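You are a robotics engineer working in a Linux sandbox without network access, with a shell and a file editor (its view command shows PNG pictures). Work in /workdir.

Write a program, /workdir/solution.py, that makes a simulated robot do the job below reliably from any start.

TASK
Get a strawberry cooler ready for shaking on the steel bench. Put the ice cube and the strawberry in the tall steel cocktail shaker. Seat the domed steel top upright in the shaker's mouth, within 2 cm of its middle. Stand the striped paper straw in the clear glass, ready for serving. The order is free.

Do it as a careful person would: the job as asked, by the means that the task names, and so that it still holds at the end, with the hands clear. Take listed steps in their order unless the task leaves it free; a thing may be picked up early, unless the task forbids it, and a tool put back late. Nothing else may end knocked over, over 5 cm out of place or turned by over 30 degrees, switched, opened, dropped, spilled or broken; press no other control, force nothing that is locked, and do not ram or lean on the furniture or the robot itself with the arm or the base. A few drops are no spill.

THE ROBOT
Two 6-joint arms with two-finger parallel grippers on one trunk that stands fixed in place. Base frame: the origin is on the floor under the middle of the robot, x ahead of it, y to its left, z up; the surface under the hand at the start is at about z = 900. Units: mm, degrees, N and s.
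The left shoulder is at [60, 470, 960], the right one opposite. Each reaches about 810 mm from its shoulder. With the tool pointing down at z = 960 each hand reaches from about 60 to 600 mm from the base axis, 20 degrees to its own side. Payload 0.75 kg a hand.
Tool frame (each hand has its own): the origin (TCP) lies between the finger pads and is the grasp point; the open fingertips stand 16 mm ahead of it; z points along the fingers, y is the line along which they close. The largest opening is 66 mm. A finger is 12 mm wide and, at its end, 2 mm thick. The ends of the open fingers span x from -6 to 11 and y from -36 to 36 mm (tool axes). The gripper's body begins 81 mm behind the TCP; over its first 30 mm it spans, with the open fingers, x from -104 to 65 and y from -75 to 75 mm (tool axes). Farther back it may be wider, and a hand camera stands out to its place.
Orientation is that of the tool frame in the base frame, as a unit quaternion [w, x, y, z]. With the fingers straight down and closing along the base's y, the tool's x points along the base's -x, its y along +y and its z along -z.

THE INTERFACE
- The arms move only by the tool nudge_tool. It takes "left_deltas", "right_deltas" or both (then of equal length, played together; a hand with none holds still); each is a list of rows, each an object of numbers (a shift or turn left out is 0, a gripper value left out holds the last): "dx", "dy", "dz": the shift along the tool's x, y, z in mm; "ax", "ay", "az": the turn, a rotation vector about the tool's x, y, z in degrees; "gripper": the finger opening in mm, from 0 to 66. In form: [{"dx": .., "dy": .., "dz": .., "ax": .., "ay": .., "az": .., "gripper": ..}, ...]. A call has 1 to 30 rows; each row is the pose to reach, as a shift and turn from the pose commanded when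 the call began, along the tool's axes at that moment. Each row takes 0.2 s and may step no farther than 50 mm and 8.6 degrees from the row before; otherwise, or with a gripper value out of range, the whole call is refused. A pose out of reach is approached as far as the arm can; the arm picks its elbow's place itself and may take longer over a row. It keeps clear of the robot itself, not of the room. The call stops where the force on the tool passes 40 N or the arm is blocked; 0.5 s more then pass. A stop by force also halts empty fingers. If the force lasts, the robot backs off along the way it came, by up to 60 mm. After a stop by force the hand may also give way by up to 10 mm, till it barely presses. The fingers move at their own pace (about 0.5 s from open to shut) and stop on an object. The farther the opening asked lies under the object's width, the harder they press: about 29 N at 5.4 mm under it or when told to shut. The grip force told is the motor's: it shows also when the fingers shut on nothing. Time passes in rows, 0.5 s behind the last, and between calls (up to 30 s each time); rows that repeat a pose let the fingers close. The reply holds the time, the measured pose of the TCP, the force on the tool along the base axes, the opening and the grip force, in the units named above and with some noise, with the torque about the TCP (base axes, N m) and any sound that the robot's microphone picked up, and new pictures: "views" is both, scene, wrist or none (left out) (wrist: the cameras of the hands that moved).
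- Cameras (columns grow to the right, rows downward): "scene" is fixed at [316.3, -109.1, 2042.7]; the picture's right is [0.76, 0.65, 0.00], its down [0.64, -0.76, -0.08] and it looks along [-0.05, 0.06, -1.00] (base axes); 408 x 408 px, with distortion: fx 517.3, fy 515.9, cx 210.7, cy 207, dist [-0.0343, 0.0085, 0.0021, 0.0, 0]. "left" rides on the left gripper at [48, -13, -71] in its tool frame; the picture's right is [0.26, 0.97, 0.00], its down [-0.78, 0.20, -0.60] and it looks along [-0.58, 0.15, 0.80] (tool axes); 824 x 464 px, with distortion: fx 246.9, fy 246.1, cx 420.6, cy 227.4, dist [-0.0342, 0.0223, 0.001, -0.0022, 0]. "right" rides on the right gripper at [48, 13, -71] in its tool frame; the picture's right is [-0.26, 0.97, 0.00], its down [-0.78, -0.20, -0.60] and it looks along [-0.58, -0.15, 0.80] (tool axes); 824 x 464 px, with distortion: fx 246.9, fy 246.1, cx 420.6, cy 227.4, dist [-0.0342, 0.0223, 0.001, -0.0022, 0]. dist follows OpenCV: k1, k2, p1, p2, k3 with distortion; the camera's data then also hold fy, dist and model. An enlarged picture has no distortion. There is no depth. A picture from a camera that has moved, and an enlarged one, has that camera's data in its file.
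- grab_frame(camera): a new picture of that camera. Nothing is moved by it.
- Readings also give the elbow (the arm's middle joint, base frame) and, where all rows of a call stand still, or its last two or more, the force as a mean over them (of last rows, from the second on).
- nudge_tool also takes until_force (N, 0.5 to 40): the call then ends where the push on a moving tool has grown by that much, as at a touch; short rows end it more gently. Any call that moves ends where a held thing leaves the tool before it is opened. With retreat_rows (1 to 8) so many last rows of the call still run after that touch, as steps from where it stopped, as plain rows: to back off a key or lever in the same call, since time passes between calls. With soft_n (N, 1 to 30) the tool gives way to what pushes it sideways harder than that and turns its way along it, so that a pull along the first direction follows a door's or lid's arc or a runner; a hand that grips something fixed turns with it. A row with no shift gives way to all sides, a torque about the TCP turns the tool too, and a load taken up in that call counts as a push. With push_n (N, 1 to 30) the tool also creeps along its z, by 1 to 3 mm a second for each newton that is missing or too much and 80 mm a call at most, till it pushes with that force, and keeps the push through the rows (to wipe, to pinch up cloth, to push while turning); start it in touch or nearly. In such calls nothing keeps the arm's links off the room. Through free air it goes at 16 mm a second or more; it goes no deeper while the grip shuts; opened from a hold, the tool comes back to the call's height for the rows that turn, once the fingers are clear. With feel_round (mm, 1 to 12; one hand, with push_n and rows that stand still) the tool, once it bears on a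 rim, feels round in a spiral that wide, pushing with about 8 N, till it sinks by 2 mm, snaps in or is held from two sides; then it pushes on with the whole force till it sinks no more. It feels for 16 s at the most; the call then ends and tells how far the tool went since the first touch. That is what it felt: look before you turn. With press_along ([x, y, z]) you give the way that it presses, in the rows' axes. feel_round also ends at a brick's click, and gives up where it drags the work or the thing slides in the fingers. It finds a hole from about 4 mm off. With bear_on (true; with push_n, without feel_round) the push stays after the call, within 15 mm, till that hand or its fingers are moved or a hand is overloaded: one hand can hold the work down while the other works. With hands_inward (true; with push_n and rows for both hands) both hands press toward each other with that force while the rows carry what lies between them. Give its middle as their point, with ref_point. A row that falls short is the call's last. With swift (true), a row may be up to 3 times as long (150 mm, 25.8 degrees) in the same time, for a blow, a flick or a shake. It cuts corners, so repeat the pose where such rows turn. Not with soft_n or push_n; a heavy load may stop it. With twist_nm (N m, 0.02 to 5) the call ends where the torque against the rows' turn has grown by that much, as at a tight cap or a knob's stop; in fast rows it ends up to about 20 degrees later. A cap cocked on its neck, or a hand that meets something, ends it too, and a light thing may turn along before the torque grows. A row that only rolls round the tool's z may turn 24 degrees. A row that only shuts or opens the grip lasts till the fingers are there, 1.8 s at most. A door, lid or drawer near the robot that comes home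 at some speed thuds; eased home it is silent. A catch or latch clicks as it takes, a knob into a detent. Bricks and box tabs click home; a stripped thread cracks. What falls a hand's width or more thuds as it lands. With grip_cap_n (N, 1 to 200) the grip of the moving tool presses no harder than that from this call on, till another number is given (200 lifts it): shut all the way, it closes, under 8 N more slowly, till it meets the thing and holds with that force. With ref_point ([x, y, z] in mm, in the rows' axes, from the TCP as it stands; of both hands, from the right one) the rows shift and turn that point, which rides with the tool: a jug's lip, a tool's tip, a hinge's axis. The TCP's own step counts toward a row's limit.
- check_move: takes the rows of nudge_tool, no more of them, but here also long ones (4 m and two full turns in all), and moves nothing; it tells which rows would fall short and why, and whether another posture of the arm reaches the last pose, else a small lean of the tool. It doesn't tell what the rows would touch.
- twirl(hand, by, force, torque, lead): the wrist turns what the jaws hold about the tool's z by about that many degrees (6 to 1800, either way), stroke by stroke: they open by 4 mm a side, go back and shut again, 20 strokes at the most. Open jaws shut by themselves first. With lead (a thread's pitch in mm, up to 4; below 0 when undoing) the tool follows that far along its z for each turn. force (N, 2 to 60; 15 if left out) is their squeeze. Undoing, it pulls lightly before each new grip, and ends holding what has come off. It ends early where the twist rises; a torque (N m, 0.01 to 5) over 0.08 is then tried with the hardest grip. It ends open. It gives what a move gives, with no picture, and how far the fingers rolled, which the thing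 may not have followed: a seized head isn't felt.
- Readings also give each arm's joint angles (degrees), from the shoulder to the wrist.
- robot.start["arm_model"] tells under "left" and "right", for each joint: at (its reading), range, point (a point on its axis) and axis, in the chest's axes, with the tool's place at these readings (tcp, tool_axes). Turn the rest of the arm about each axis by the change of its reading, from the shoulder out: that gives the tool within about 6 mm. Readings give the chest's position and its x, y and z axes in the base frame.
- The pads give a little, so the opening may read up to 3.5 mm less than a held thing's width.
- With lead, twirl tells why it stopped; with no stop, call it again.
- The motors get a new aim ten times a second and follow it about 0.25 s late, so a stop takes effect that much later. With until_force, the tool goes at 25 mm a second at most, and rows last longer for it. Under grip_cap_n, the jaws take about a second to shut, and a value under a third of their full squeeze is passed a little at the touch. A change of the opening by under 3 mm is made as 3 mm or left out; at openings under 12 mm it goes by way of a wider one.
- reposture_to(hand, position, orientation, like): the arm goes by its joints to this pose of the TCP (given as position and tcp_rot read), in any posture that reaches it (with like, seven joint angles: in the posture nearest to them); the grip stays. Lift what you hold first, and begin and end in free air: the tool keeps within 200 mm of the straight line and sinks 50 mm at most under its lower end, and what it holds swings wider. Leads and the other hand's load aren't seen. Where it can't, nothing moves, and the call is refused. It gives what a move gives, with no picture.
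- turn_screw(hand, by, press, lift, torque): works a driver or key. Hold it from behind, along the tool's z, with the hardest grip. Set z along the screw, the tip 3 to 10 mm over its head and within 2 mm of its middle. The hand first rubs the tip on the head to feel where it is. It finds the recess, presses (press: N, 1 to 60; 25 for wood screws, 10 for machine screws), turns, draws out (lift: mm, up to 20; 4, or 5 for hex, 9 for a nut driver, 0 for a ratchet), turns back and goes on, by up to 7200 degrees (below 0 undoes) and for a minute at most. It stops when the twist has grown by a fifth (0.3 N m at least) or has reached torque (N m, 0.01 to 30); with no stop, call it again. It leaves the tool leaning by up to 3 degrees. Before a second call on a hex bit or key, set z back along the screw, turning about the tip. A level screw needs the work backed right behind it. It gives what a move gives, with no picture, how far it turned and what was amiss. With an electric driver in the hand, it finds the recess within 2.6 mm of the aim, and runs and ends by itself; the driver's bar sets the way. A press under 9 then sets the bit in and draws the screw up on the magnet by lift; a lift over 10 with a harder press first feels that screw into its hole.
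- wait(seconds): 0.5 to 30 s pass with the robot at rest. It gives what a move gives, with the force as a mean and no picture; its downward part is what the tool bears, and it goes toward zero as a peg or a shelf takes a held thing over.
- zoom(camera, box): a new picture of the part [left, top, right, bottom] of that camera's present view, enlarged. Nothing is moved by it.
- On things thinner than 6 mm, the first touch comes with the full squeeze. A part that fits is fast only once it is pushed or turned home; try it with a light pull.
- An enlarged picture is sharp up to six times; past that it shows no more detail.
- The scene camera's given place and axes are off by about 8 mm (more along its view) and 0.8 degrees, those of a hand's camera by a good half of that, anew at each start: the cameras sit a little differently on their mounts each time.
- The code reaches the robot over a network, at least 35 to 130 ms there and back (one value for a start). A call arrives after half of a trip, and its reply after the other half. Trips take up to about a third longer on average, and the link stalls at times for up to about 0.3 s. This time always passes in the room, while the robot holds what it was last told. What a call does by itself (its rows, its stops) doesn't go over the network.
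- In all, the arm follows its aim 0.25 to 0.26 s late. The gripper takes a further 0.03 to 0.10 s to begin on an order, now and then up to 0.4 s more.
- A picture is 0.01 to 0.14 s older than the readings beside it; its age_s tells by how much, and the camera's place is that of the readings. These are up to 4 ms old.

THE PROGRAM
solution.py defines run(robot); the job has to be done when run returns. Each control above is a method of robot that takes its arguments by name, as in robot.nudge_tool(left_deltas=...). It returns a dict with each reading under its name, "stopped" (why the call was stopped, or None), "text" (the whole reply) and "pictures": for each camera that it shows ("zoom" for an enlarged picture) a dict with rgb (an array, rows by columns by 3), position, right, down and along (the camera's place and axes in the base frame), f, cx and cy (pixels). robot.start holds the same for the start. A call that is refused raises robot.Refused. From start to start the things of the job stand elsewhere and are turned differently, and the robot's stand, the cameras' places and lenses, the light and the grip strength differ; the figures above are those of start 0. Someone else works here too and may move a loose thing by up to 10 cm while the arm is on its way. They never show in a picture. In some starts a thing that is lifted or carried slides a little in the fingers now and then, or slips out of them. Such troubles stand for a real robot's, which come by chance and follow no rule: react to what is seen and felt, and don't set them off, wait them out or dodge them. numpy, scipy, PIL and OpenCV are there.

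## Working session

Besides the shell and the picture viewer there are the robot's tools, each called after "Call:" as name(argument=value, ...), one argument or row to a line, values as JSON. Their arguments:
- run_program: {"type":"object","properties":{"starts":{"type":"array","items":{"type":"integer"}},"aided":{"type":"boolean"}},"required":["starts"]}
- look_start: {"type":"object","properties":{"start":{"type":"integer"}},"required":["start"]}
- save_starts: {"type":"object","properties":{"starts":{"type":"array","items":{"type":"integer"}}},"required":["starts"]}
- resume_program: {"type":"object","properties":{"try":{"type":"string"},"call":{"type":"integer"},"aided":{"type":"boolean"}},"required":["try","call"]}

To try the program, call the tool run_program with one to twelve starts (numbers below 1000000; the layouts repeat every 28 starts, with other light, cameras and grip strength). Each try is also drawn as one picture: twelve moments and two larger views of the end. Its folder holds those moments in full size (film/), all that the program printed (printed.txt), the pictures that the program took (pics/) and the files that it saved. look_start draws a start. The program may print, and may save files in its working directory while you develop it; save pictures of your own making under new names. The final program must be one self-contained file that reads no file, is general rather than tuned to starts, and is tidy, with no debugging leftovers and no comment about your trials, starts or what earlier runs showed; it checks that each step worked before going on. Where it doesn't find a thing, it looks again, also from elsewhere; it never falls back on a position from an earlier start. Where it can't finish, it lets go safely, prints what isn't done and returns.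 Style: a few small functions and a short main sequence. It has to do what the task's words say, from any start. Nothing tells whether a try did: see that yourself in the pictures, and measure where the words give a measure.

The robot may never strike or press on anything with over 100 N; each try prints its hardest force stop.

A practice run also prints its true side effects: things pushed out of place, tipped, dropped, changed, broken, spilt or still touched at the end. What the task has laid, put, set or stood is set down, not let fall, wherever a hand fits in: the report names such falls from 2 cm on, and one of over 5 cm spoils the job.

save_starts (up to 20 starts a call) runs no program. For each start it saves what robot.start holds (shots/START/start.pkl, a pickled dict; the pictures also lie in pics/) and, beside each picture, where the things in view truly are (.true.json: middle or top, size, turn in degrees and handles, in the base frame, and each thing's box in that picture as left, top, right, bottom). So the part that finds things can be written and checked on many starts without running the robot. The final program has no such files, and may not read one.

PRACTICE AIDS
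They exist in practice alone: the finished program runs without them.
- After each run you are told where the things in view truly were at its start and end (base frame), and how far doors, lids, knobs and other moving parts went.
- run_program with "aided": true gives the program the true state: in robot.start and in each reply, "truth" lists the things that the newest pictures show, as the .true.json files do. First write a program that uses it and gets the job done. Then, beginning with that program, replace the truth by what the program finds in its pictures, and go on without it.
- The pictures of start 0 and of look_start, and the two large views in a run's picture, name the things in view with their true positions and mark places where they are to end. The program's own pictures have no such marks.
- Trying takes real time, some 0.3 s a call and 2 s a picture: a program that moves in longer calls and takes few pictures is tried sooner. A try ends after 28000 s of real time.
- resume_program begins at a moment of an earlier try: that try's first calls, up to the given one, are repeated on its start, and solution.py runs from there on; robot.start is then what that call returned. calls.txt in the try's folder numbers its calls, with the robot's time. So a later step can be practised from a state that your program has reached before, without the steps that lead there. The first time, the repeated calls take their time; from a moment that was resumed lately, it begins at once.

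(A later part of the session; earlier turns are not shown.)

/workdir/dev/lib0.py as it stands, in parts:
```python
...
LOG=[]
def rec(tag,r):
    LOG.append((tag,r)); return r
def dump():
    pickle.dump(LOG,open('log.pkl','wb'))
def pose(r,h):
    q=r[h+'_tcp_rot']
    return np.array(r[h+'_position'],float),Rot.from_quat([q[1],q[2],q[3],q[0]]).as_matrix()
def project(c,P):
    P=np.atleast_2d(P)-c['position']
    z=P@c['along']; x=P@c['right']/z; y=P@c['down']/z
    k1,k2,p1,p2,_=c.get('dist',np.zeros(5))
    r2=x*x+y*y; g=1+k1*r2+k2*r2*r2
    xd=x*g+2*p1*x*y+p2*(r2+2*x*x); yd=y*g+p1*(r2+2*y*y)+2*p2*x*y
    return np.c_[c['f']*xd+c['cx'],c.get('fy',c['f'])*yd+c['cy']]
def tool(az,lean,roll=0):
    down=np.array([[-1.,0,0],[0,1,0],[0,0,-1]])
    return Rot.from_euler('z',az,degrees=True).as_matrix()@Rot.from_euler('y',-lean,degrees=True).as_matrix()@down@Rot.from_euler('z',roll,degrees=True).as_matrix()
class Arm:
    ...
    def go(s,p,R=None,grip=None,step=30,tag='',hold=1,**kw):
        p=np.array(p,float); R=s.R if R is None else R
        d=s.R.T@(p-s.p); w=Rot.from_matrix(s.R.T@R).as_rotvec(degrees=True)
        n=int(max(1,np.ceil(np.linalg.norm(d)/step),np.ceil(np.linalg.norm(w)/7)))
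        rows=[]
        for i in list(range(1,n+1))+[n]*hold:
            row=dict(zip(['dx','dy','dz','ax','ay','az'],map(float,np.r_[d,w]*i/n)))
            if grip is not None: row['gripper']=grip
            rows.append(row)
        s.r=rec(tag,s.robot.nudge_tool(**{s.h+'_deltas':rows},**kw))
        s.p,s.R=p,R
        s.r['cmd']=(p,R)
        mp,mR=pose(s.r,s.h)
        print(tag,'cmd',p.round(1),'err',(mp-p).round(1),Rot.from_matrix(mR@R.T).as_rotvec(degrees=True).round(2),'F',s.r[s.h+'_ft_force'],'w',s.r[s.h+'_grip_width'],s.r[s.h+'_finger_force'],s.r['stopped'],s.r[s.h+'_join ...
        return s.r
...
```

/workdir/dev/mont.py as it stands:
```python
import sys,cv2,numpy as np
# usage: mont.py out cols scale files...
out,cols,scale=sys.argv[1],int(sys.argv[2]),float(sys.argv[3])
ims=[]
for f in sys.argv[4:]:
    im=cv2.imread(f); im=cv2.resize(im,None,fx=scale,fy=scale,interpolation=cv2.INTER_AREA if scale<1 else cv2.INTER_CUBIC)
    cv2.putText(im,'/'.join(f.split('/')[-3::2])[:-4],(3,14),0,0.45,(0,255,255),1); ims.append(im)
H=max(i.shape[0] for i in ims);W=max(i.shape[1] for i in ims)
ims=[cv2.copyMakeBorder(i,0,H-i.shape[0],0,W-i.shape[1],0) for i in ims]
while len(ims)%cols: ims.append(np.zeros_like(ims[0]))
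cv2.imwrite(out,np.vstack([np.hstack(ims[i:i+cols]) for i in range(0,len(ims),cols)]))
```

View /workdir/dev/a.png

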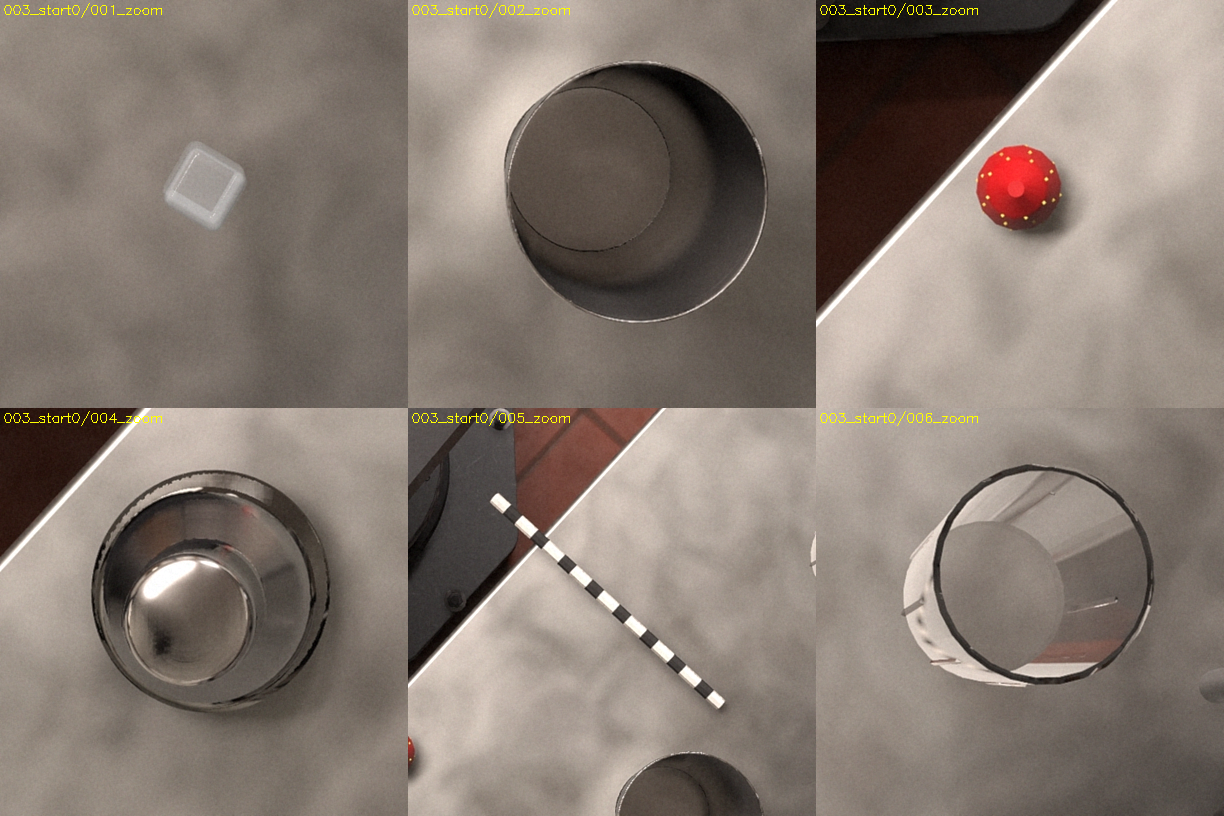

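View /workdir/dev/b.png

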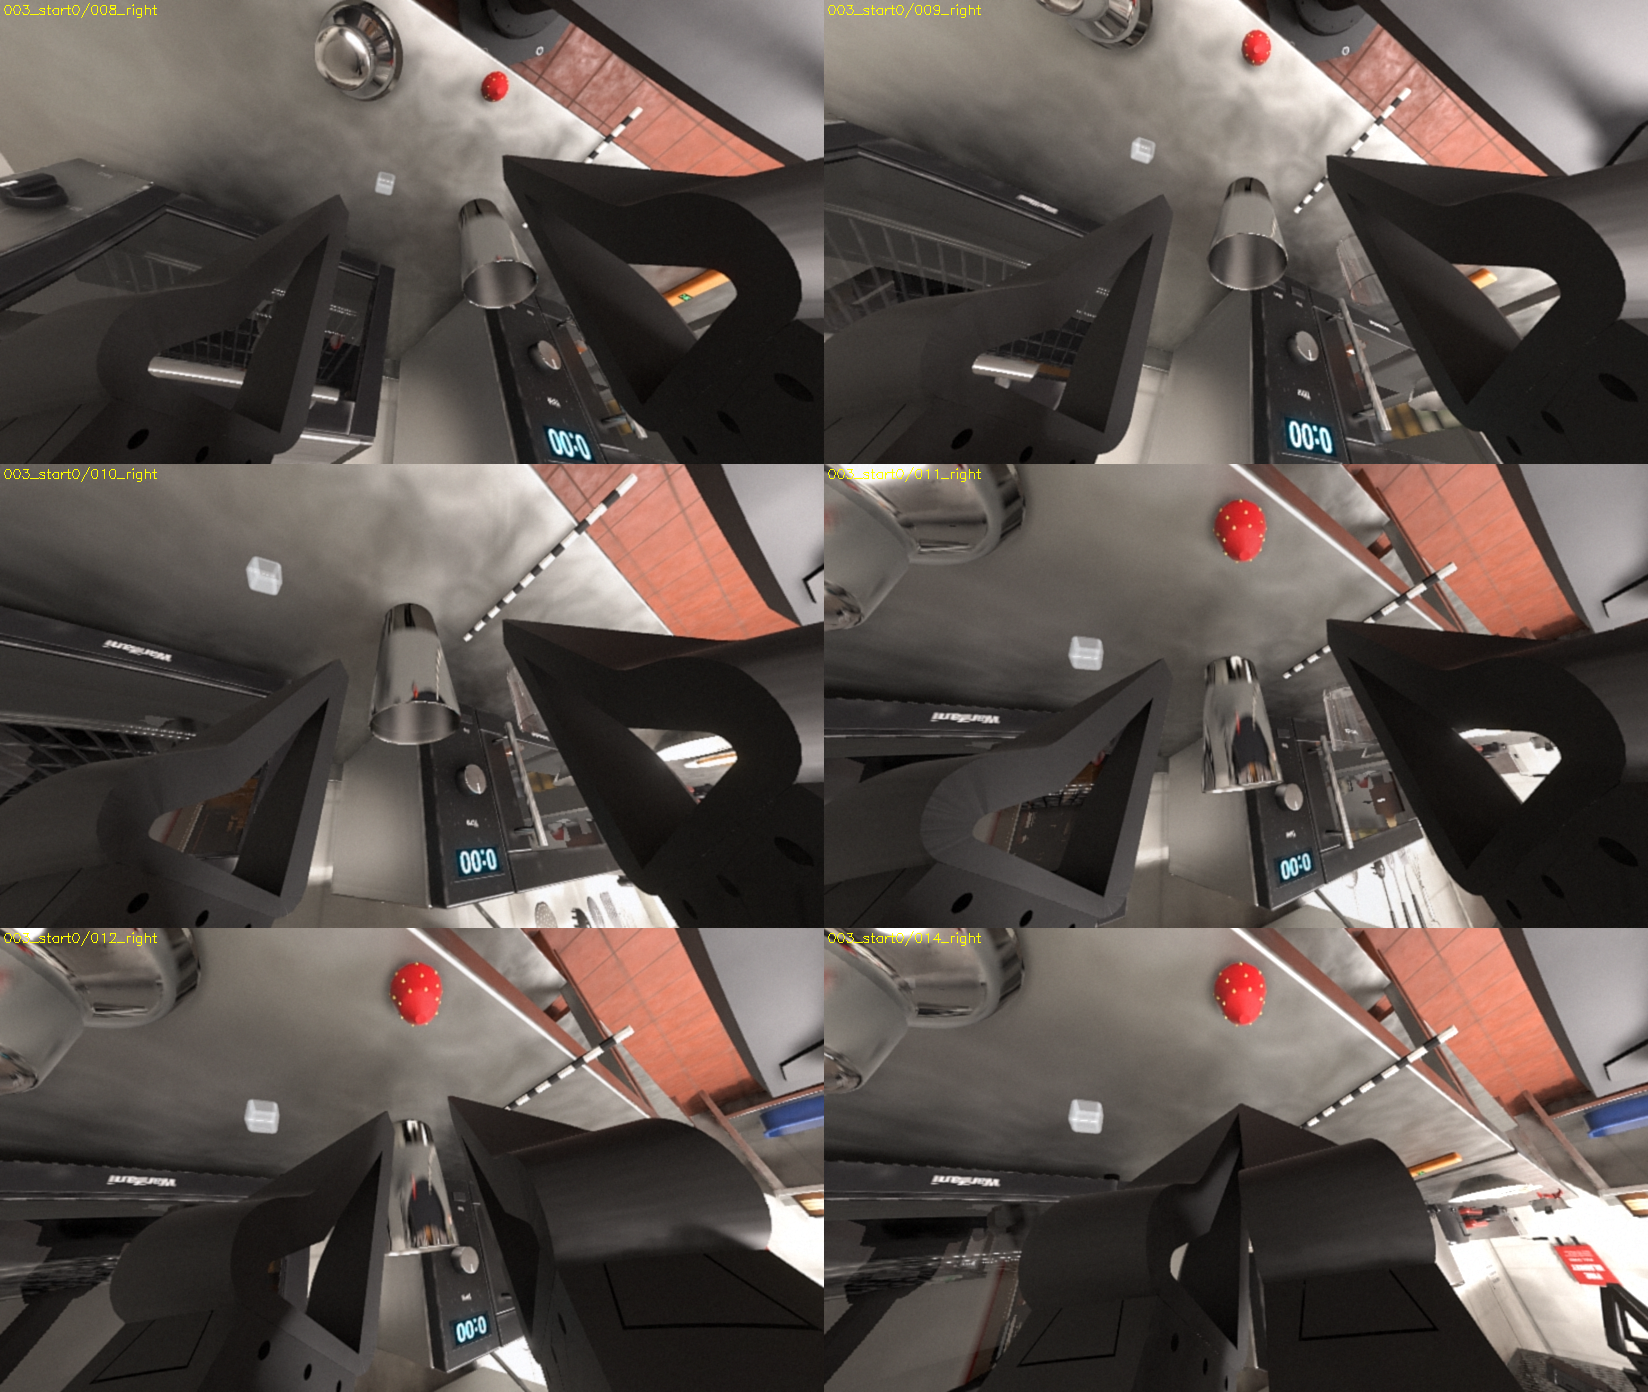

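```bash
cd /workdir; cat > dev/ov1.py <<'E'
import sys; sys.path.insert(0,'dev')
from lib0 import *
L=pickle.load(open(sys.argv[1]+'/log.pkl','rb'))
T={t['name']:t for t in L[0][1]['truth'] if 'centre' in t}
ims=[]
def circ(c,r,z):
    a=np.linspace(0,2*np.pi,60); return np.c_[c[0]+r*np.cos(a),c[1]+r*np.sin(a),np.full(60,z)]
for tag,r in L:
    if 'right' not in r['pictures'] or tag in('d2','e'): continue
    c=r['pictures']['right']; im=c['rgb'][...,::-1].copy()
    def dr(P,col=(0,255,0)):
        P=np.array(P,float)
        if ((P-c['position'])@c['along']).min()<10: return
        cv2.polylines(im,[(project(c,P)*16).astype(np.int32)],False,col,1,cv2.LINE_AA,4)
    dr(circ(T['cocktail shaker']['centre'],42,1042)); dr(circ(T['cocktail shaker']['centre'],29,900))
    dr(circ(T['shaker top']['centre'],43,900));dr(circ(T['shaker top']['centre'],22,993))
    dr(circ(T['hulled strawberry']['centre'],15,912));dr(circ(T['ice cube']['centre'],12,912));dr(circ(T['water glass']['centre'],38,998))
    s=T['paper straw'];y=np.radians(s['yaw']+90);d=np.array([np.cos(y),np.sin(y),0])
    dr([s['centre']+d*k for k in np.linspace(-100,100,11)])
    p,R=pose(r,'right'); w=r['right_grip_width']/2
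    for sg in(-1,1): dr([p+R@np.array(q) for q in([-6,sg*w,16],[11,sg*w,16],[11,sg*w,0],[-6,sg*w,0],[-6,sg*w,16])],(0,0,255))
    ims.append(im)
cv2.imwrite('dev/a.png',np.vstack([np.hstack(ims[i:i+2]) for i in range(0,6,2)]))
E
python3 dev/ov1.py runs/003_start0
```

```text
(no output)
```

View /workdir/dev/a.png

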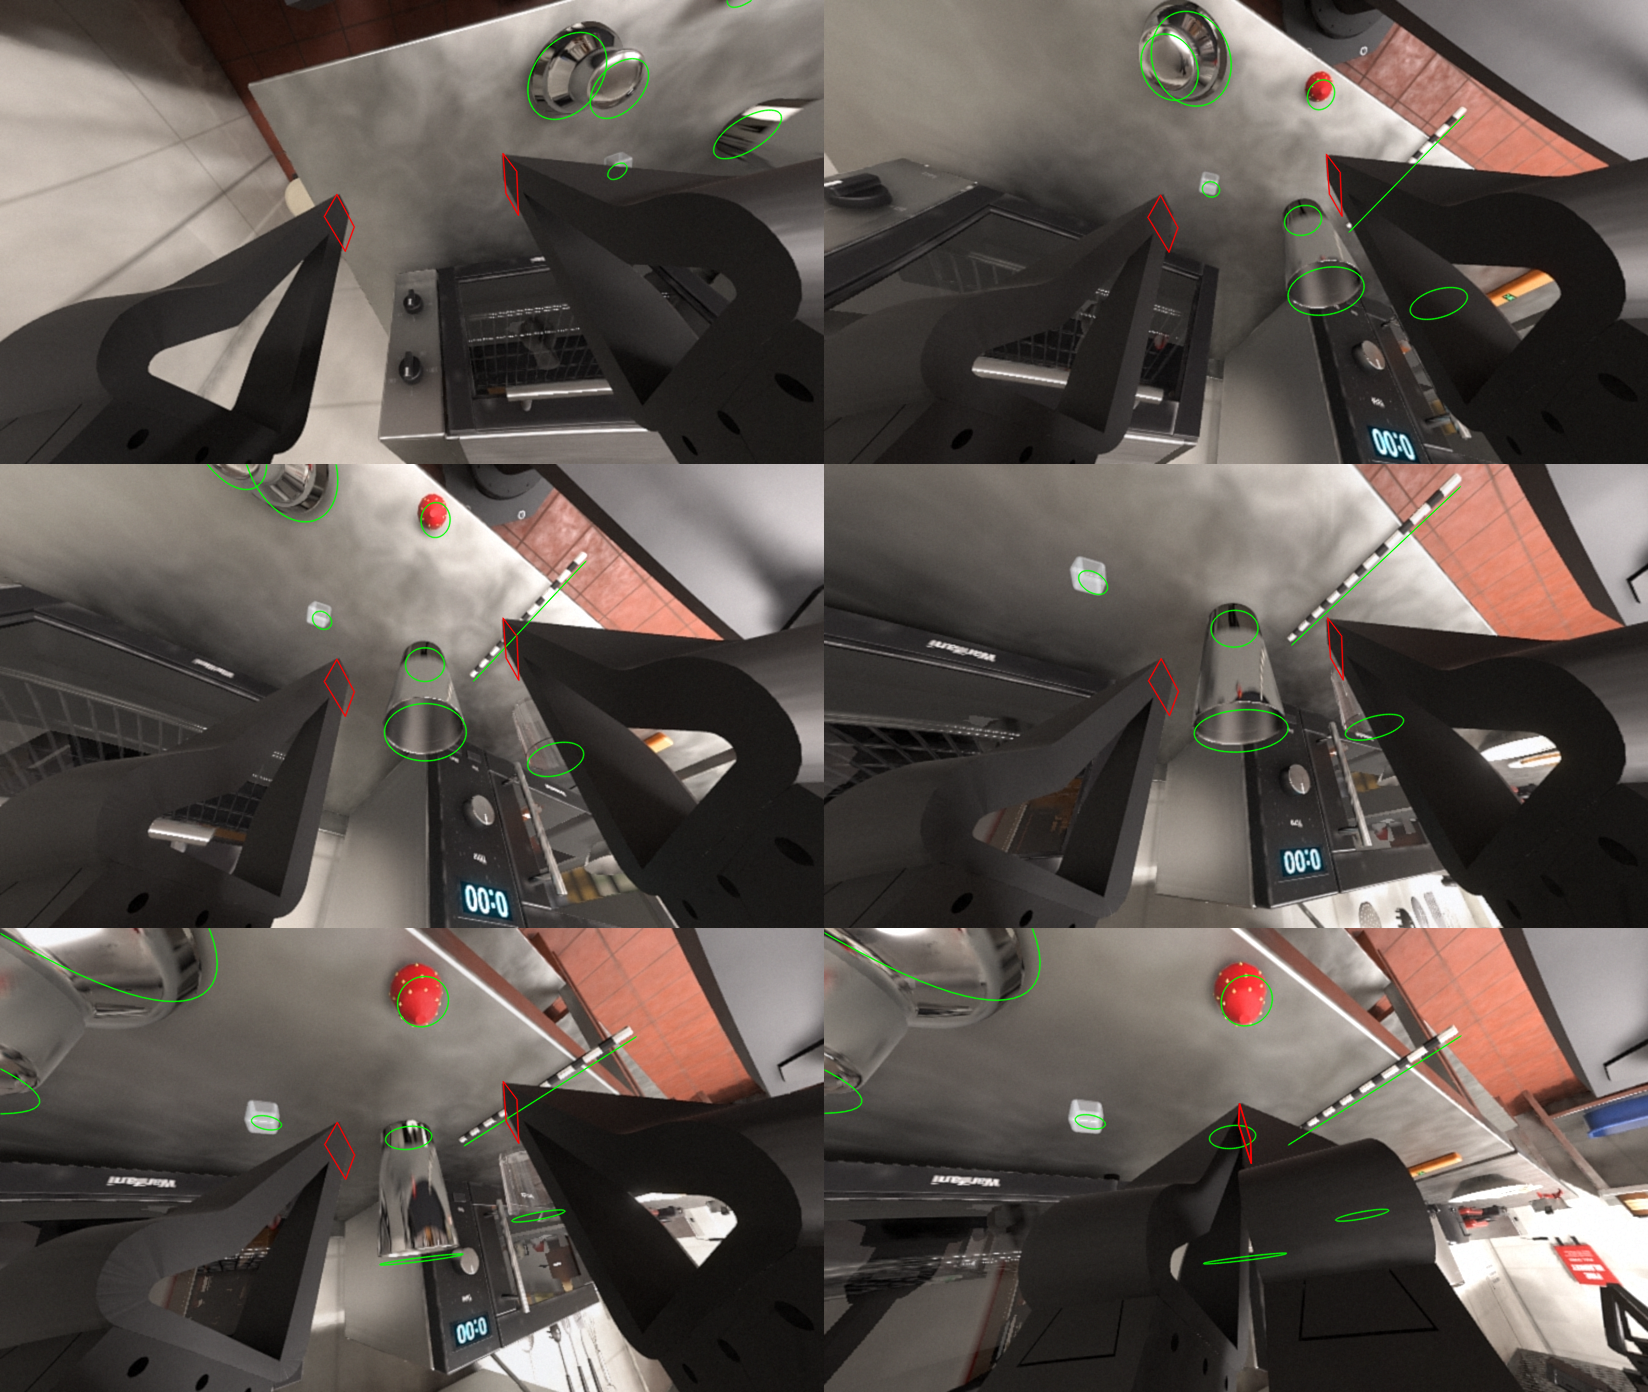

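```bash
cd /workdir; cat > dev/tips.py <<'E'
import sys; sys.path.insert(0,'dev')
from lib0 import *
rows=[]
for h in ['right','left']:
  row=[]
  for s in range(16):
    r=pickle.load(open(f'shots/{s}/start.pkl','rb'))
    c=r['pictures'][h]; p,R=pose(r,h)
    print(s,h,(R.T@(c['position']-p)).round(1),(R.T@c['along']).round(3),c['f'],c['cx'],c['cy'],c['rgb'].shape,c['dist'][:2])
    im=cv2.resize((255*(c['rgb'][...,::-1]/255)**0.6).astype(np.uint8),None,fx=3,fy=3,interpolation=cv2.INTER_CUBIC)
    cr=[]
    for sg in(-1,1):
        uv=(project(c,[p+R@np.array(q) for q in([-6,sg*33,16],[11,sg*33,16],[11,sg*33,0],[-6,sg*33,0],[-6,sg*33,16])])+.5)*3-.5
        cv2.polylines(im,[(uv*16).astype(np.int32)],False,(0,0,255),1,cv2.LINE_AA,4)
        u,v=uv[1].astype(int); cr.append(im[v-50:v+90,u-50:u+50])
    row.append(np.hstack(cr))
  rows+= [np.hstack(row[:8]),np.hstack(row[8:])]
cv2.imwrite('dev/a.png',np.vstack(rows))
E
python3 dev/tips.py
```

```text
0 right [ 49.   12.4 -71.7] [-0.576 -0.155  0.802] 246.9 420.6 227.4 (464, 824, 3) [-0.0342  0.0223]
1 right [ 49.   12.7 -71.6] [-0.577 -0.154  0.802] 246.9 420.6 227.4 (464, 824, 3) [-0.0342  0.0223]
2 right [ 48.8  12.3 -71.7] [-0.575 -0.153  0.804] 246.9 420.6 227.4 (464, 824, 3) [-0.0342  0.0223]
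3 right [ 46.3  11.8 -67.6] [-0.576 -0.153  0.803] 246.9 420.6 227.4 (464, 824, 3) [-0.0342  0.0223]
4 right [ 48.9  12.5 -71.2] [-0.576 -0.152  0.803] 246.9 420.6 227.4 (464, 824, 3) [-0.0342  0.0223]
5 right [ 49.2  12.5 -71.4] [-0.577 -0.154  0.802] 246.9 420.6 227.4 (464, 824, 3) [-0.0342  0.0223]
6 right [ 49.   12.4 -71.6] [-0.575 -0.154  0.803] 246.9 420.6 227.4 (464, 824, 3) [-0.0342  0.0223]
7 right [ 48.8  12.5 -71.5] [-0.575 -0.154  0.804] 246.9 420.6 227.4 (464, 824, 3) [-0.0342  0.0223]
8 right [ 48.7  12.4 -71.5] [-0.575 -0.154  0.804] 246.9 420.6 227.4 (464, 824, 3) [-0.0342  0.0223]
9 right [ 48.9  12.2 -71.8] [-0.578 -0.151  0.802] 246.9 420.6 227.4 (464, 824, 3) [-0.0342  0.0223]
10 right [ 49.   12.3 -71.6] [-0.575 -0.153  0.804] 246.9 420.6 227.4 (464, 824, 3) [-0.0342  0.0223]
11 right [ 49.   12.2 -71.8] [-0.577 -0.152  0.802] 246.9 420.6 227.4 (464, 824, 3) [-0.0342  0.0223]
12 right [ 49.1  12.4 -71.7] [-0.577 -0.153  0.802] 246.9 420.6 227.4 (464, 824, 3) [-0.0342  0.0223]
13 right [ 49.2  12.8 -71.6] [-0.576 -0.154  0.803] 246.9 420.6 227.4 (464, 824, 3) [-0.0342  0.0223]
14 right [ 48.8  12.2 -70.7] [-0.577 -0.155  0.802] 246.9 420.6 227.4 (464, 824, 3) [-0.0342  0.0223]
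15 right [ 49.1  12.4 -71.4] [-0.575 -0.152  0.804] 246.9 420.6 227.4 (464, 824, 3) [-0.0342  0.0223]
0 left [ 47.7 -12.6 -70.3] [-0.577  0.15   0.803] 246.9 420.6 227.4 (464, 824, 3) [-0.0342  0.0223]
1 left [ 47.7 -12.7 -70.1] [-0.576  0.153  0.803] 246.9 420.6 227.4 (464, 824, 3) [-0.0342  0.0223]
2 left [ 45.4 -11.9 -67.4] [-0.575  0.152  0.804] 246.9 420.6 227.4 (464, 824, 3) [-0.0342  0.0223]
3 left [ 47.6 -12.6 -70.1] [-0.577  0.153  0.803] 246.9 420.6 227.4 (464, 824, 3) [-0.0342  0.0223]
4 left [ 47.3 -12.7 -70. ] [-0.576  0.155  0.802] 246.9 420.6 227.4 (464, 824, 3) [-0.0342  0.0223]
5 left [ 47.7 -12.7 -70.3] [-0.577  0.151  0.803] 246.9 420.6 227.4 (464, 824, 3) [-0.0342  0.0223]
6 left [ 47.9 -12.3 -69.9] [-0.576  0.152  0.803] 246.9 420.6 227.4 (464, 824, 3) [-0.0342  0.0223]
7 left [ 48.  -12.8 -70.2] [-0.577  0.153  0.802] 246.9 420.6 227.4 (464, 824, 3) [-0.0342  0.0223]
8 left [ 47.9 -12.9 -70. ] [-0.576  0.151  0.804] 246.9 420.6 227.4 (464, 824, 3) [-0.0342  0.0223]
9 left [ 47.6 -12.5 -70.3] [-0.578  0.155  0.801] 246.9 420.6 227.4 (464, 824, 3) [-0.0342  0.0223]
10 left [ 47.4 -12.7 -69.9] [-0.575  0.154  0.804] 246.9 420.6 227.4 (464, 824, 3) [-0.0342  0.0223]
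11 left [ 47.8 -12.7 -70.1] [-0.576  0.155  0.802] 246.9 420.6 227.4 (464, 824, 3) [-0.0342  0.0223]
12 left [ 47.9 -12.9 -70. ] [-0.578  0.152  0.802] 246.9 420.6 227.4 (464, 824, 3) [-0.0342  0.0223]
13 left [ 47.7 -13.  -69.9] [-0.577  0.153  0.803] 246.9 420.6 227.4 (464, 824, 3) [-0.0342  0.0223]
14 left [ 47.8 -12.7 -70.4] [-0.577  0.151  0.802] 246.9 420.6 227.4 (464, 824, 3) [-0.0342  0.0223]
15 left [ 47.9 -12.6 -70.4] [-0.576  0.153  0.803] 246.9 420.6 227.4 (464, 824, 3) [-0.0342  0.0223]
```

View /workdir/dev/a.png

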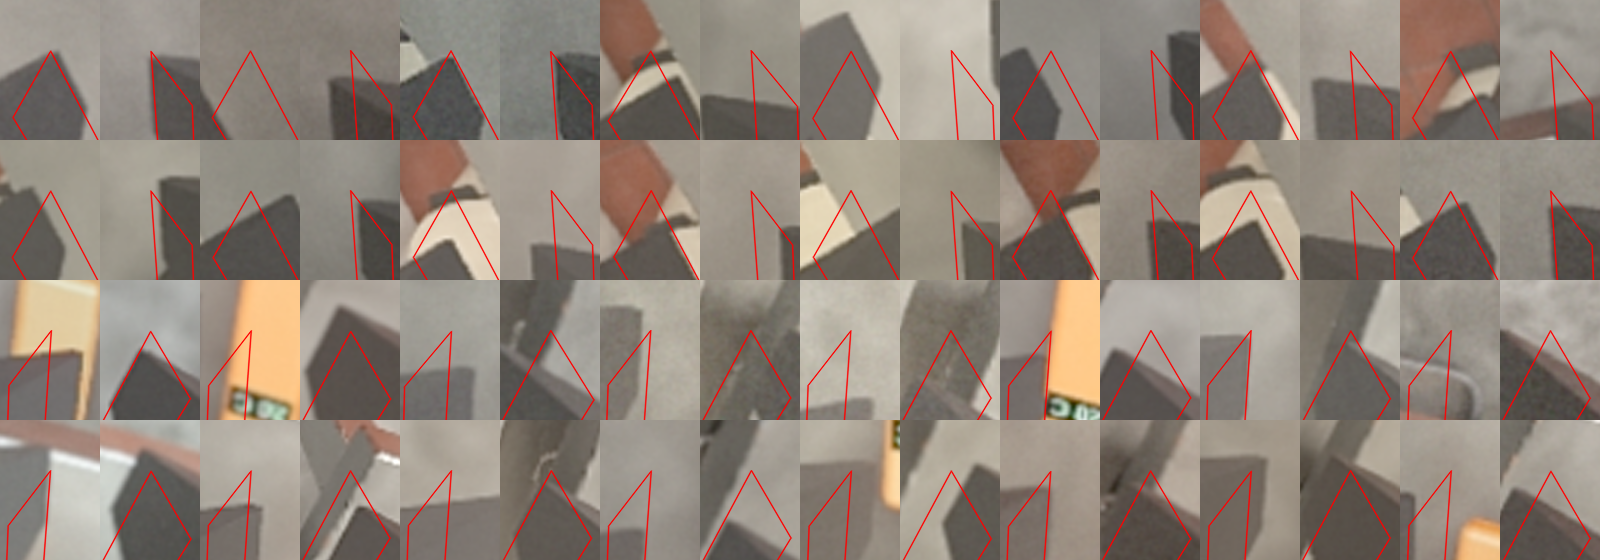

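```bash
cd /workdir; cat >> dev/lib0.py <<'E'
SIDE={'left':1,'right':-1}
def rz(a):
    c,s=np.cos(a),np.sin(a); return np.array([[c,-s,0],[s,c,0],[0,0,1]])
def ry(a):
    c,s=np.cos(a),np.sin(a); return np.array([[c,0,s],[0,1,0],[-s,0,c]])
def fk(h,q):
    q=np.radians(q); m=-SIDE[h]
    if len(q)==7: q=np.delete(q,2)
    sh=np.array([60,470*SIDE[h],960.])
    A=rz(m*q[0])@ry(q[1]); el=sh+A@[60,0,300]
    B=A@ry(q[2]); wr=el+B@[0,0,300]
    R=B@rz(m*q[3])@ry(q[4])@rz(m*q[5])
    return wr+R@[0,0,199.8],R,el,wr
def ik(h,p,R,flip=False):
    m=-SIDE[h]; w=np.array(p)-R@[0,0,199.8]-[60,470*SIDE[h],960.]
    a=np.arctan2(w[1],w[0]); r=np.hypot(w[0],w[1]); d=np.hypot(r,w[2]); L=np.hypot(60,300)
    if d>L+300: return None
    up=np.arctan2(r,w[2])-np.arccos((L*L+d*d-9e4)/(2*L*d))
    fo=np.arctan2(r-L*np.sin(up),w[2]-L*np.cos(up))
    q2=up-np.arctan2(60,300)
    M=(rz(a)@ry(fo)).T@R
    e=np.array([np.arctan2(M[1,2],M[0,2]),np.arccos(M[2,2]),np.arctan2(M[2,1],-M[2,0])])
    if flip: e=np.array([(e[0])%(2*np.pi)-np.pi,-e[1],(e[2])%(2*np.pi)-np.pi])
    return np.degrees([m*a,q2,0,fo-q2,m*e[0],e[1],m*e[2]])
def quat(R):
    q=Rot.from_matrix(R).as_quat(); return [float(q[3]),float(q[0]),float(q[1]),float(q[2])]
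def repost(a,p,R,flip=False,tag='re'):
    q=ik(a.h,p,R,flip)
    a.r=rec(tag,a.robot.reposture_to(hand=a.h,position=[float(v) for v in p],orientation=quat(R),like=[float(v) for v in q]))
    a.p,a.R=np.array(p,float),R
    mp,mR=pose(a.r,a.h)
    print(tag,'q',q.round(1),'got',a.r[a.h+'_joint angles'],(mp-p).round(1),a.r['stopped'],a.r['time'])
def zoom_at(robot,cam,c,P,half,tag,aspect=1):
    u,v=project(c,P)[0]; H,W=c['rgb'].shape[:2]
    u=np.clip(u,half*aspect,W-half*aspect); v=np.clip(v,half,H-half)
    return rec(tag,robot.zoom(camera=cam,box=[int(u-half*aspect),int(v-half),int(u+half*aspect),int(v+half)]))
E
cat > dev/t.py <<'E'
import sys; sys.path.insert(0,'dev')
from lib0 import *
L=pickle.load(open('runs/003_start0/log.pkl','rb'))
for tag,r in L:
    if 'right_position' in r:
        for h in ['right','left']:
            p,R=pose(r,h); f=fk(h,r[h+'_joint angles'])
            print(tag,h,(f[0]-p).round(1),Rot.from_matrix(f[1]@R.T).as_rotvec(degrees=True).round(2),(ik(h,p,R)-r[h+'_joint angles']).round(2))
for p,R in [([380,-60,1150],tool(50,90)),([380,-60,1150],tool(50,90,90)),([330,-140,1000],tool(20,50))]:
    print(ik('right',p,R).round(),ik('right',p,R,True).round())
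E
python3 dev/t.py
cat > dev/e2.py <<'E'
def run(robot):
    s=rec('start',robot.start)
    T={t['name']:t for t in s['truth'] if 'centre' in t}
    c=s['pictures']['scene']
    a=Arm(robot,'right')
    # side views of objects
    a.go([300,-400,1100],tool(10,10),tag='a')
    r=a.go([270,-420,960],tool(50,25),tag='b',views='wrist')
    for n,hh in [('shaker top',150),('hulled strawberry',39),('cocktail shaker',70),('water glass',45),('ice cube',39)]:
        zoom_at(robot,'right',r['pictures']['right'],T[n]['centre'],hh,'side '+n,1.776)
    a.go([280,-420,1100],tool(20,25),tag='c')
    a.go([380,-120,1200],tool(47,45),tag='d')
    repost(a,[380,-120,1200],tool(47,90),True)
    for roll,g in [(0,66),(0,24),(90,24),(180,24)][:3]:
        r=a.go([380,-120,1200],tool(47,90,roll),grip=g,hold=4,tag='g')
        p,R=pose(r,'right')
        zoom_at(robot,'scene',c,p-R[:,2]*70,75,f'grip {roll} {g}')
        LOG[-1][1]['pose']=(p,R)
        zoom_at(robot,'scene',c,p-R[:,2]*35,45,f'fing {roll} {g}')
        LOG[-1][1]['pose']=(p,R)
    dump()
E
cat dev/lib0.py dev/e2.py > solution.py
```

```text
start right [ 0.4 -0.1  0.1] [0.   0.04 0.09] [ 0.02 -0.1   0.    0.1  -0.   -0.04  0.11]
start left [ 0.3 -0.2  0.4] [-0.02  0.03 -0.18] [-0.03 -0.1   0.    0.16 -0.02 -0.09  0.14]
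a right [0.3 0.7 0. ] [0.01 0.05 0.1 ] [-0.02 -0.17  0.    0.22 -0.05 -0.08  0.06]
a left [ 0.3 -0.2  0.4] [-0.02 -0.09 -0.18] [-0.04 -0.02  0.    0.1  -0.02  0.01  0.14]
b right [-0.1  0.5 -0.4] [-0.07  0.05  0.01] [-0.06 -0.13  0.    0.11  0.01 -0.07 -0.04]
b left [ 0.3 -0.2  0.4] [-0.02 -0.09 -0.18] [-0.04 -0.02  0.    0.1  -0.02  0.01  0.14]
c right [0.3 0.2 0.3] [-0.05  0.02  0.19] [ 0.04 -0.1   0.    0.19 -0.06 -0.12  0.25]
c left [ 0.3 -0.2  0.4] [-0.02 -0.09 -0.18] [-0.04 -0.02  0.    0.1  -0.02  0.01  0.14]
d right [-0.2  0.3 -0.3] [-0.08  0.1  -0.04] [-0.06 -0.1   0.    0.08 -0.   -0.1  -0.09]
d left [ 0.3 -0.2  0.4] [-0.02 -0.09 -0.18] [-0.04 -0.02  0.    0.1  -0.02  0.01  0.14]
d2 right [-0.   0.6  0.5] [-0.01  0.01  0.12] [-0.02 -0.06  0.    0.17 -0.09 -0.11  0.16]
d2 left [ 0.3 -0.2  0.4] [-0.02 -0.09 -0.18] [-0.04 -0.02  0.    0.1  -0.02  0.01  0.14]
d3 right [-0.   0.6  0.5] [-0.01  0.01  0.12] [-0.02 -0.06  0.    0.17 -0.09 -0.11  0.16]
d3 left [ 0.3 -0.2  0.4] [-0.02  0.03 -0.18] [-0.03 -0.1   0.    0.16 -0.02 -0.09  0.14]
e right [ 0.6  0.3 -0.1] [-0.12  0.01 -0.09] [-0.02 -0.17  0.    0.2   0.13 -0.13 -0.08]
e left [ 0.3 -0.2  0.4] [-0.02  0.03 -0.18] [-0.03 -0.1   0.    0.16 -0.02 -0.09  0.14]
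[  53.   -3.    0.  115. -171.   22.  172.] [ 53.  -3.   0. 115.   9. -22.  -8.]
[  53.   -3.    0.  115. -171.   22.  -98.] [ 53.  -3.   0. 115.   9. -22.  82.]
[ 66.  -4.   0. 121. -59.  40.  85.] [ 66.  -4.   0. 121. 121. -40. -95.]
```

Call:
run_program(
  starts=[0],
  aided=true,
)

```text
start 0: the program ran to its end; ended at 19 s after 19 calls; force stops 0; side effects: none; picture: runs/004_start0/film.png
truly, at the start (base frame, mm): ice cube middle [451.0, -231.0, 912.0], turned -171.0 degrees; cocktail shaker middle [448.0, -79.0, 971.0], turned 126.0 degrees; hulled strawberry middle [287.0, -161.0, 916.0], turned 33.0 degrees; shaker top middle [321.0, -303.0, 946.0], turned 89.0 degrees; paper straw middle [332.0, 4.0, 904.0], turned -93.0 degrees; water glass top [439.0, 130.0, 912.0], turned 150.0 degrees; probe thermometer middle [467.0, 393.0, 909.0], turned -93.0 degrees; mini oven temperature dial middle [566.0, -555.0, 1093.0], turned to 0.0 degrees (shut 0.0, open 270.0); mini oven timer dial middle [566.0, -555.0, 994.0], turned to 0.0 degrees (shut 0.0, open 270.0); mini oven door middle [591.0, -336.0, 1044.0], turned to -0.0 degrees (shut 0.0, open 88.0); microwave door middle [576.0, 303.0, 1051.0], turned to 0.0 degrees (shut 0.0, open 100.0); soup bowl middle [433.0, 795.0, 926.0], turned -92.0 degrees; water glass middle [439.0, 130.0, 949.0], turned 150.0 degrees
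truly, at the end (base frame, mm): ice cube middle [451.0, -231.0, 912.0], turned -171.0 degrees; cocktail shaker middle [448.0, -79.0, 971.0], turned 126.0 degrees; hulled strawberry middle [287.0, -161.0, 916.0], turned 33.0 degrees; shaker top middle [321.0, -303.0, 946.0], turned 89.0 degrees; paper straw middle [332.0, 4.0, 904.0], turned -93.0 degrees; water glass top [439.0, 130.0, 912.0], turned 150.0 degrees; microwave time dial middle [538.0, 60.0, 1057.0], turned to 0.0 degrees (shut 0.0, open 330.0); probe thermometer middle [467.0, 393.0, 909.0], turned -93.0 degrees; microwave start button middle [545.0, 38.0, 950.0], slid to -0.0 (shut 0.0, open 2.0); mini oven door middle [591.0, -336.0, 1044.0], turned to -0.0 degrees (shut 0.0, open 88.0); microwave door middle [576.0, 303.0, 1051.0], turned to 0.0 degrees (shut 0.0, open 100.0); microwave stop button middle [548.0, 82.0, 950.0], slid to -0.0 (shut 0.0, open 2.0); water glass middle [439.0, 130.0, 949.0], turned 150.0 degrees; soup bowl middle [433.0, 795.0, 926.0], turned -92.0 degrees
truly, parts that move: mini oven temperature dial turns from 0 (shut) to 270 (open) degrees: 0 at the start, 0 to 0 on the way, 0 at the end; mini oven timer dial turns from 0 (shut) to 270 (open) degrees: 0 at the start, 0 to 0 on the way, 0 at the end; mini oven door turns from 0 (shut) to 88 (open) degrees: -0 at the start, -0 to -0 on the way, -0 at the end; microwave door turns from 0 (shut) to 100 (open) degrees: 0 at the start, 0 to 0 on the way, 0 at the end; microwave time dial turns from 0 (shut) to 330 (open) degrees: 0 at the start, 0 to 0 on the way, 0 at the end; microwave start button slides from 0 (shut) to 2 (open) mm: -0 at the start, -0 to -0 on the way, -0 at the end; microwave stop button slides from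 0 (shut) to 2 (open) mm: -0 at the start, -0 to -0 on the way, -0 at the end
a cmd [ 300. -400. 1100.] err [ 2.   0.8 -2.6] [-0.36  0.64 -0.01] F [11.2, 2.4, 8.7] w 66.0 0.0 None [17.5, -25.8, 0.0, 108.4, -1.4, 88.3, 7.4]
b cmd [ 270. -420.  960.] err [0.1 0.5 1.9] [0.12 0.06 0.22] F [8.8, 0.6, 5.5] w 66.0 0.2 None [-5.3, -35.9, 0.0, 144.4, 23.9, 59.1, -65.6]
c cmd [ 280. -420. 1100.] err [ 0.3 -0.1 -1.5] [-0.08 -0.12  0.15] F [-6.7, -2.0, -10.5] w 66.0 0.0 None [8.4, -41.2, 0.0, 120.7, 5.1, 75.9, -12.0]
d cmd [ 380. -120. 1200.] err [-1.6 -2.5 -4.4] [-0.92  0.19 -0.16] F [-9.5, -10.5, -9.4] w 66.0 0.1 None [48.0, -3.4, 0.0, 78.8, -1.5, 60.4, 1.2]
re q [ 48.  -14.7   0.  117.3   4.5 -12.6  -4.4] got [47.9, -12.9, 0.0, 117.1, 2.1, -12.0, -2.3] [  3.9   6.1 -15.3] None 11.5
g cmd [ 380. -120. 1200.] err [  4.    5.7 -15.5] [-1.56  1.35  0.44] F [10.4, 10.5, 4.3] w 66.0 0.1 None [47.9, -12.9, 0.0, 117.2, 2.6, -12.1, -2.7]
g cmd [ 380. -120. 1200.] err [  4.6   5.1 -15.4] [-1.52  1.46  0.18] F [10.7, 9.7, 2.4] w 24.3 0.1 None [47.9, -13.0, 0.0, 117.2, 3.5, -12.1, -3.5]
g cmd [ 380. -120. 1200.] err [  4.6   4.5 -15.5] [-1.74  1.12 -0.08] F [7.6, 7.7, 0.3] w 24.3 0.0 None [48.0, -13.0, 0.0, 117.3, 5.1, -12.4, 84.6]
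```

```bash
cd /workdir; cat > dev/t.py <<'E'
import sys; sys.path.insert(0,'dev')
from lib0 import *
L=pickle.load(open('runs/004_start0/log.pkl','rb'))
def ortho(c,O,U,V,ur,vr,s):
    us=np.arange(ur[0],ur[1],1/s); vs=np.arange(vr[0],vr[1],1/s)
    G=O+us[None,:,None]*U+vs[:,None,None]*V
    uv=project(c,G.reshape(-1,3)).reshape(len(vs),len(us),2).astype(np.float32)
    im=cv2.remap(c['rgb'][...,::-1],uv[...,0],uv[...,1],cv2.INTER_CUBIC)
    im=(255*(im/255)**0.65).astype(np.uint8)
    st=10 if ur[1]-ur[0]<200 else 20
    ov=im.copy()
    for u in range(int(np.ceil(ur[0]/st))*st,ur[1],st):
        x=int((u-ur[0])*s); cv2.line(ov,(x,0),(x,9999),(0,255,255),1); cv2.putText(im,str(u),(x,12),0,.35,(0,0,255))
    for v in range(int(np.ceil(vr[0]/st))*st,vr[1],st):
        y=int((v-vr[0])*s); cv2.line(ov,(0,y),(9999,y),(0,255,255),1); cv2.putText(im,str(v),(0,y),0,.35,(0,0,255))
    return cv2.addWeighted(im,.8,ov,.2,0)
if __name__=='__main__':
  A=[];B=[]
  for tag,r in L:
    if 'pose' in r:
        p,R=r['pose']; c=r['pictures']['zoom']
        U=R[:,1] if ' 90 ' not in tag else R[:,0]
        if tag.startswith('grip'): A.append(ortho(c,p,U,R[:,2],(-130,130),(-210,50),2))
        else: B.append(ortho(c,p,U,R[:,2],(-65,65),(-100,30),4))
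  cv2.imwrite('dev/a.png',np.vstack([np.hstack(A),np.hstack(B)]))
E
python3 dev/t.py;P=runs/004_start0/pics; python3 dev/mont.py dev/b.png 2 1 $P/002_right.png $P/00[3-7]_zoom.png
```

```text
(no output)
```

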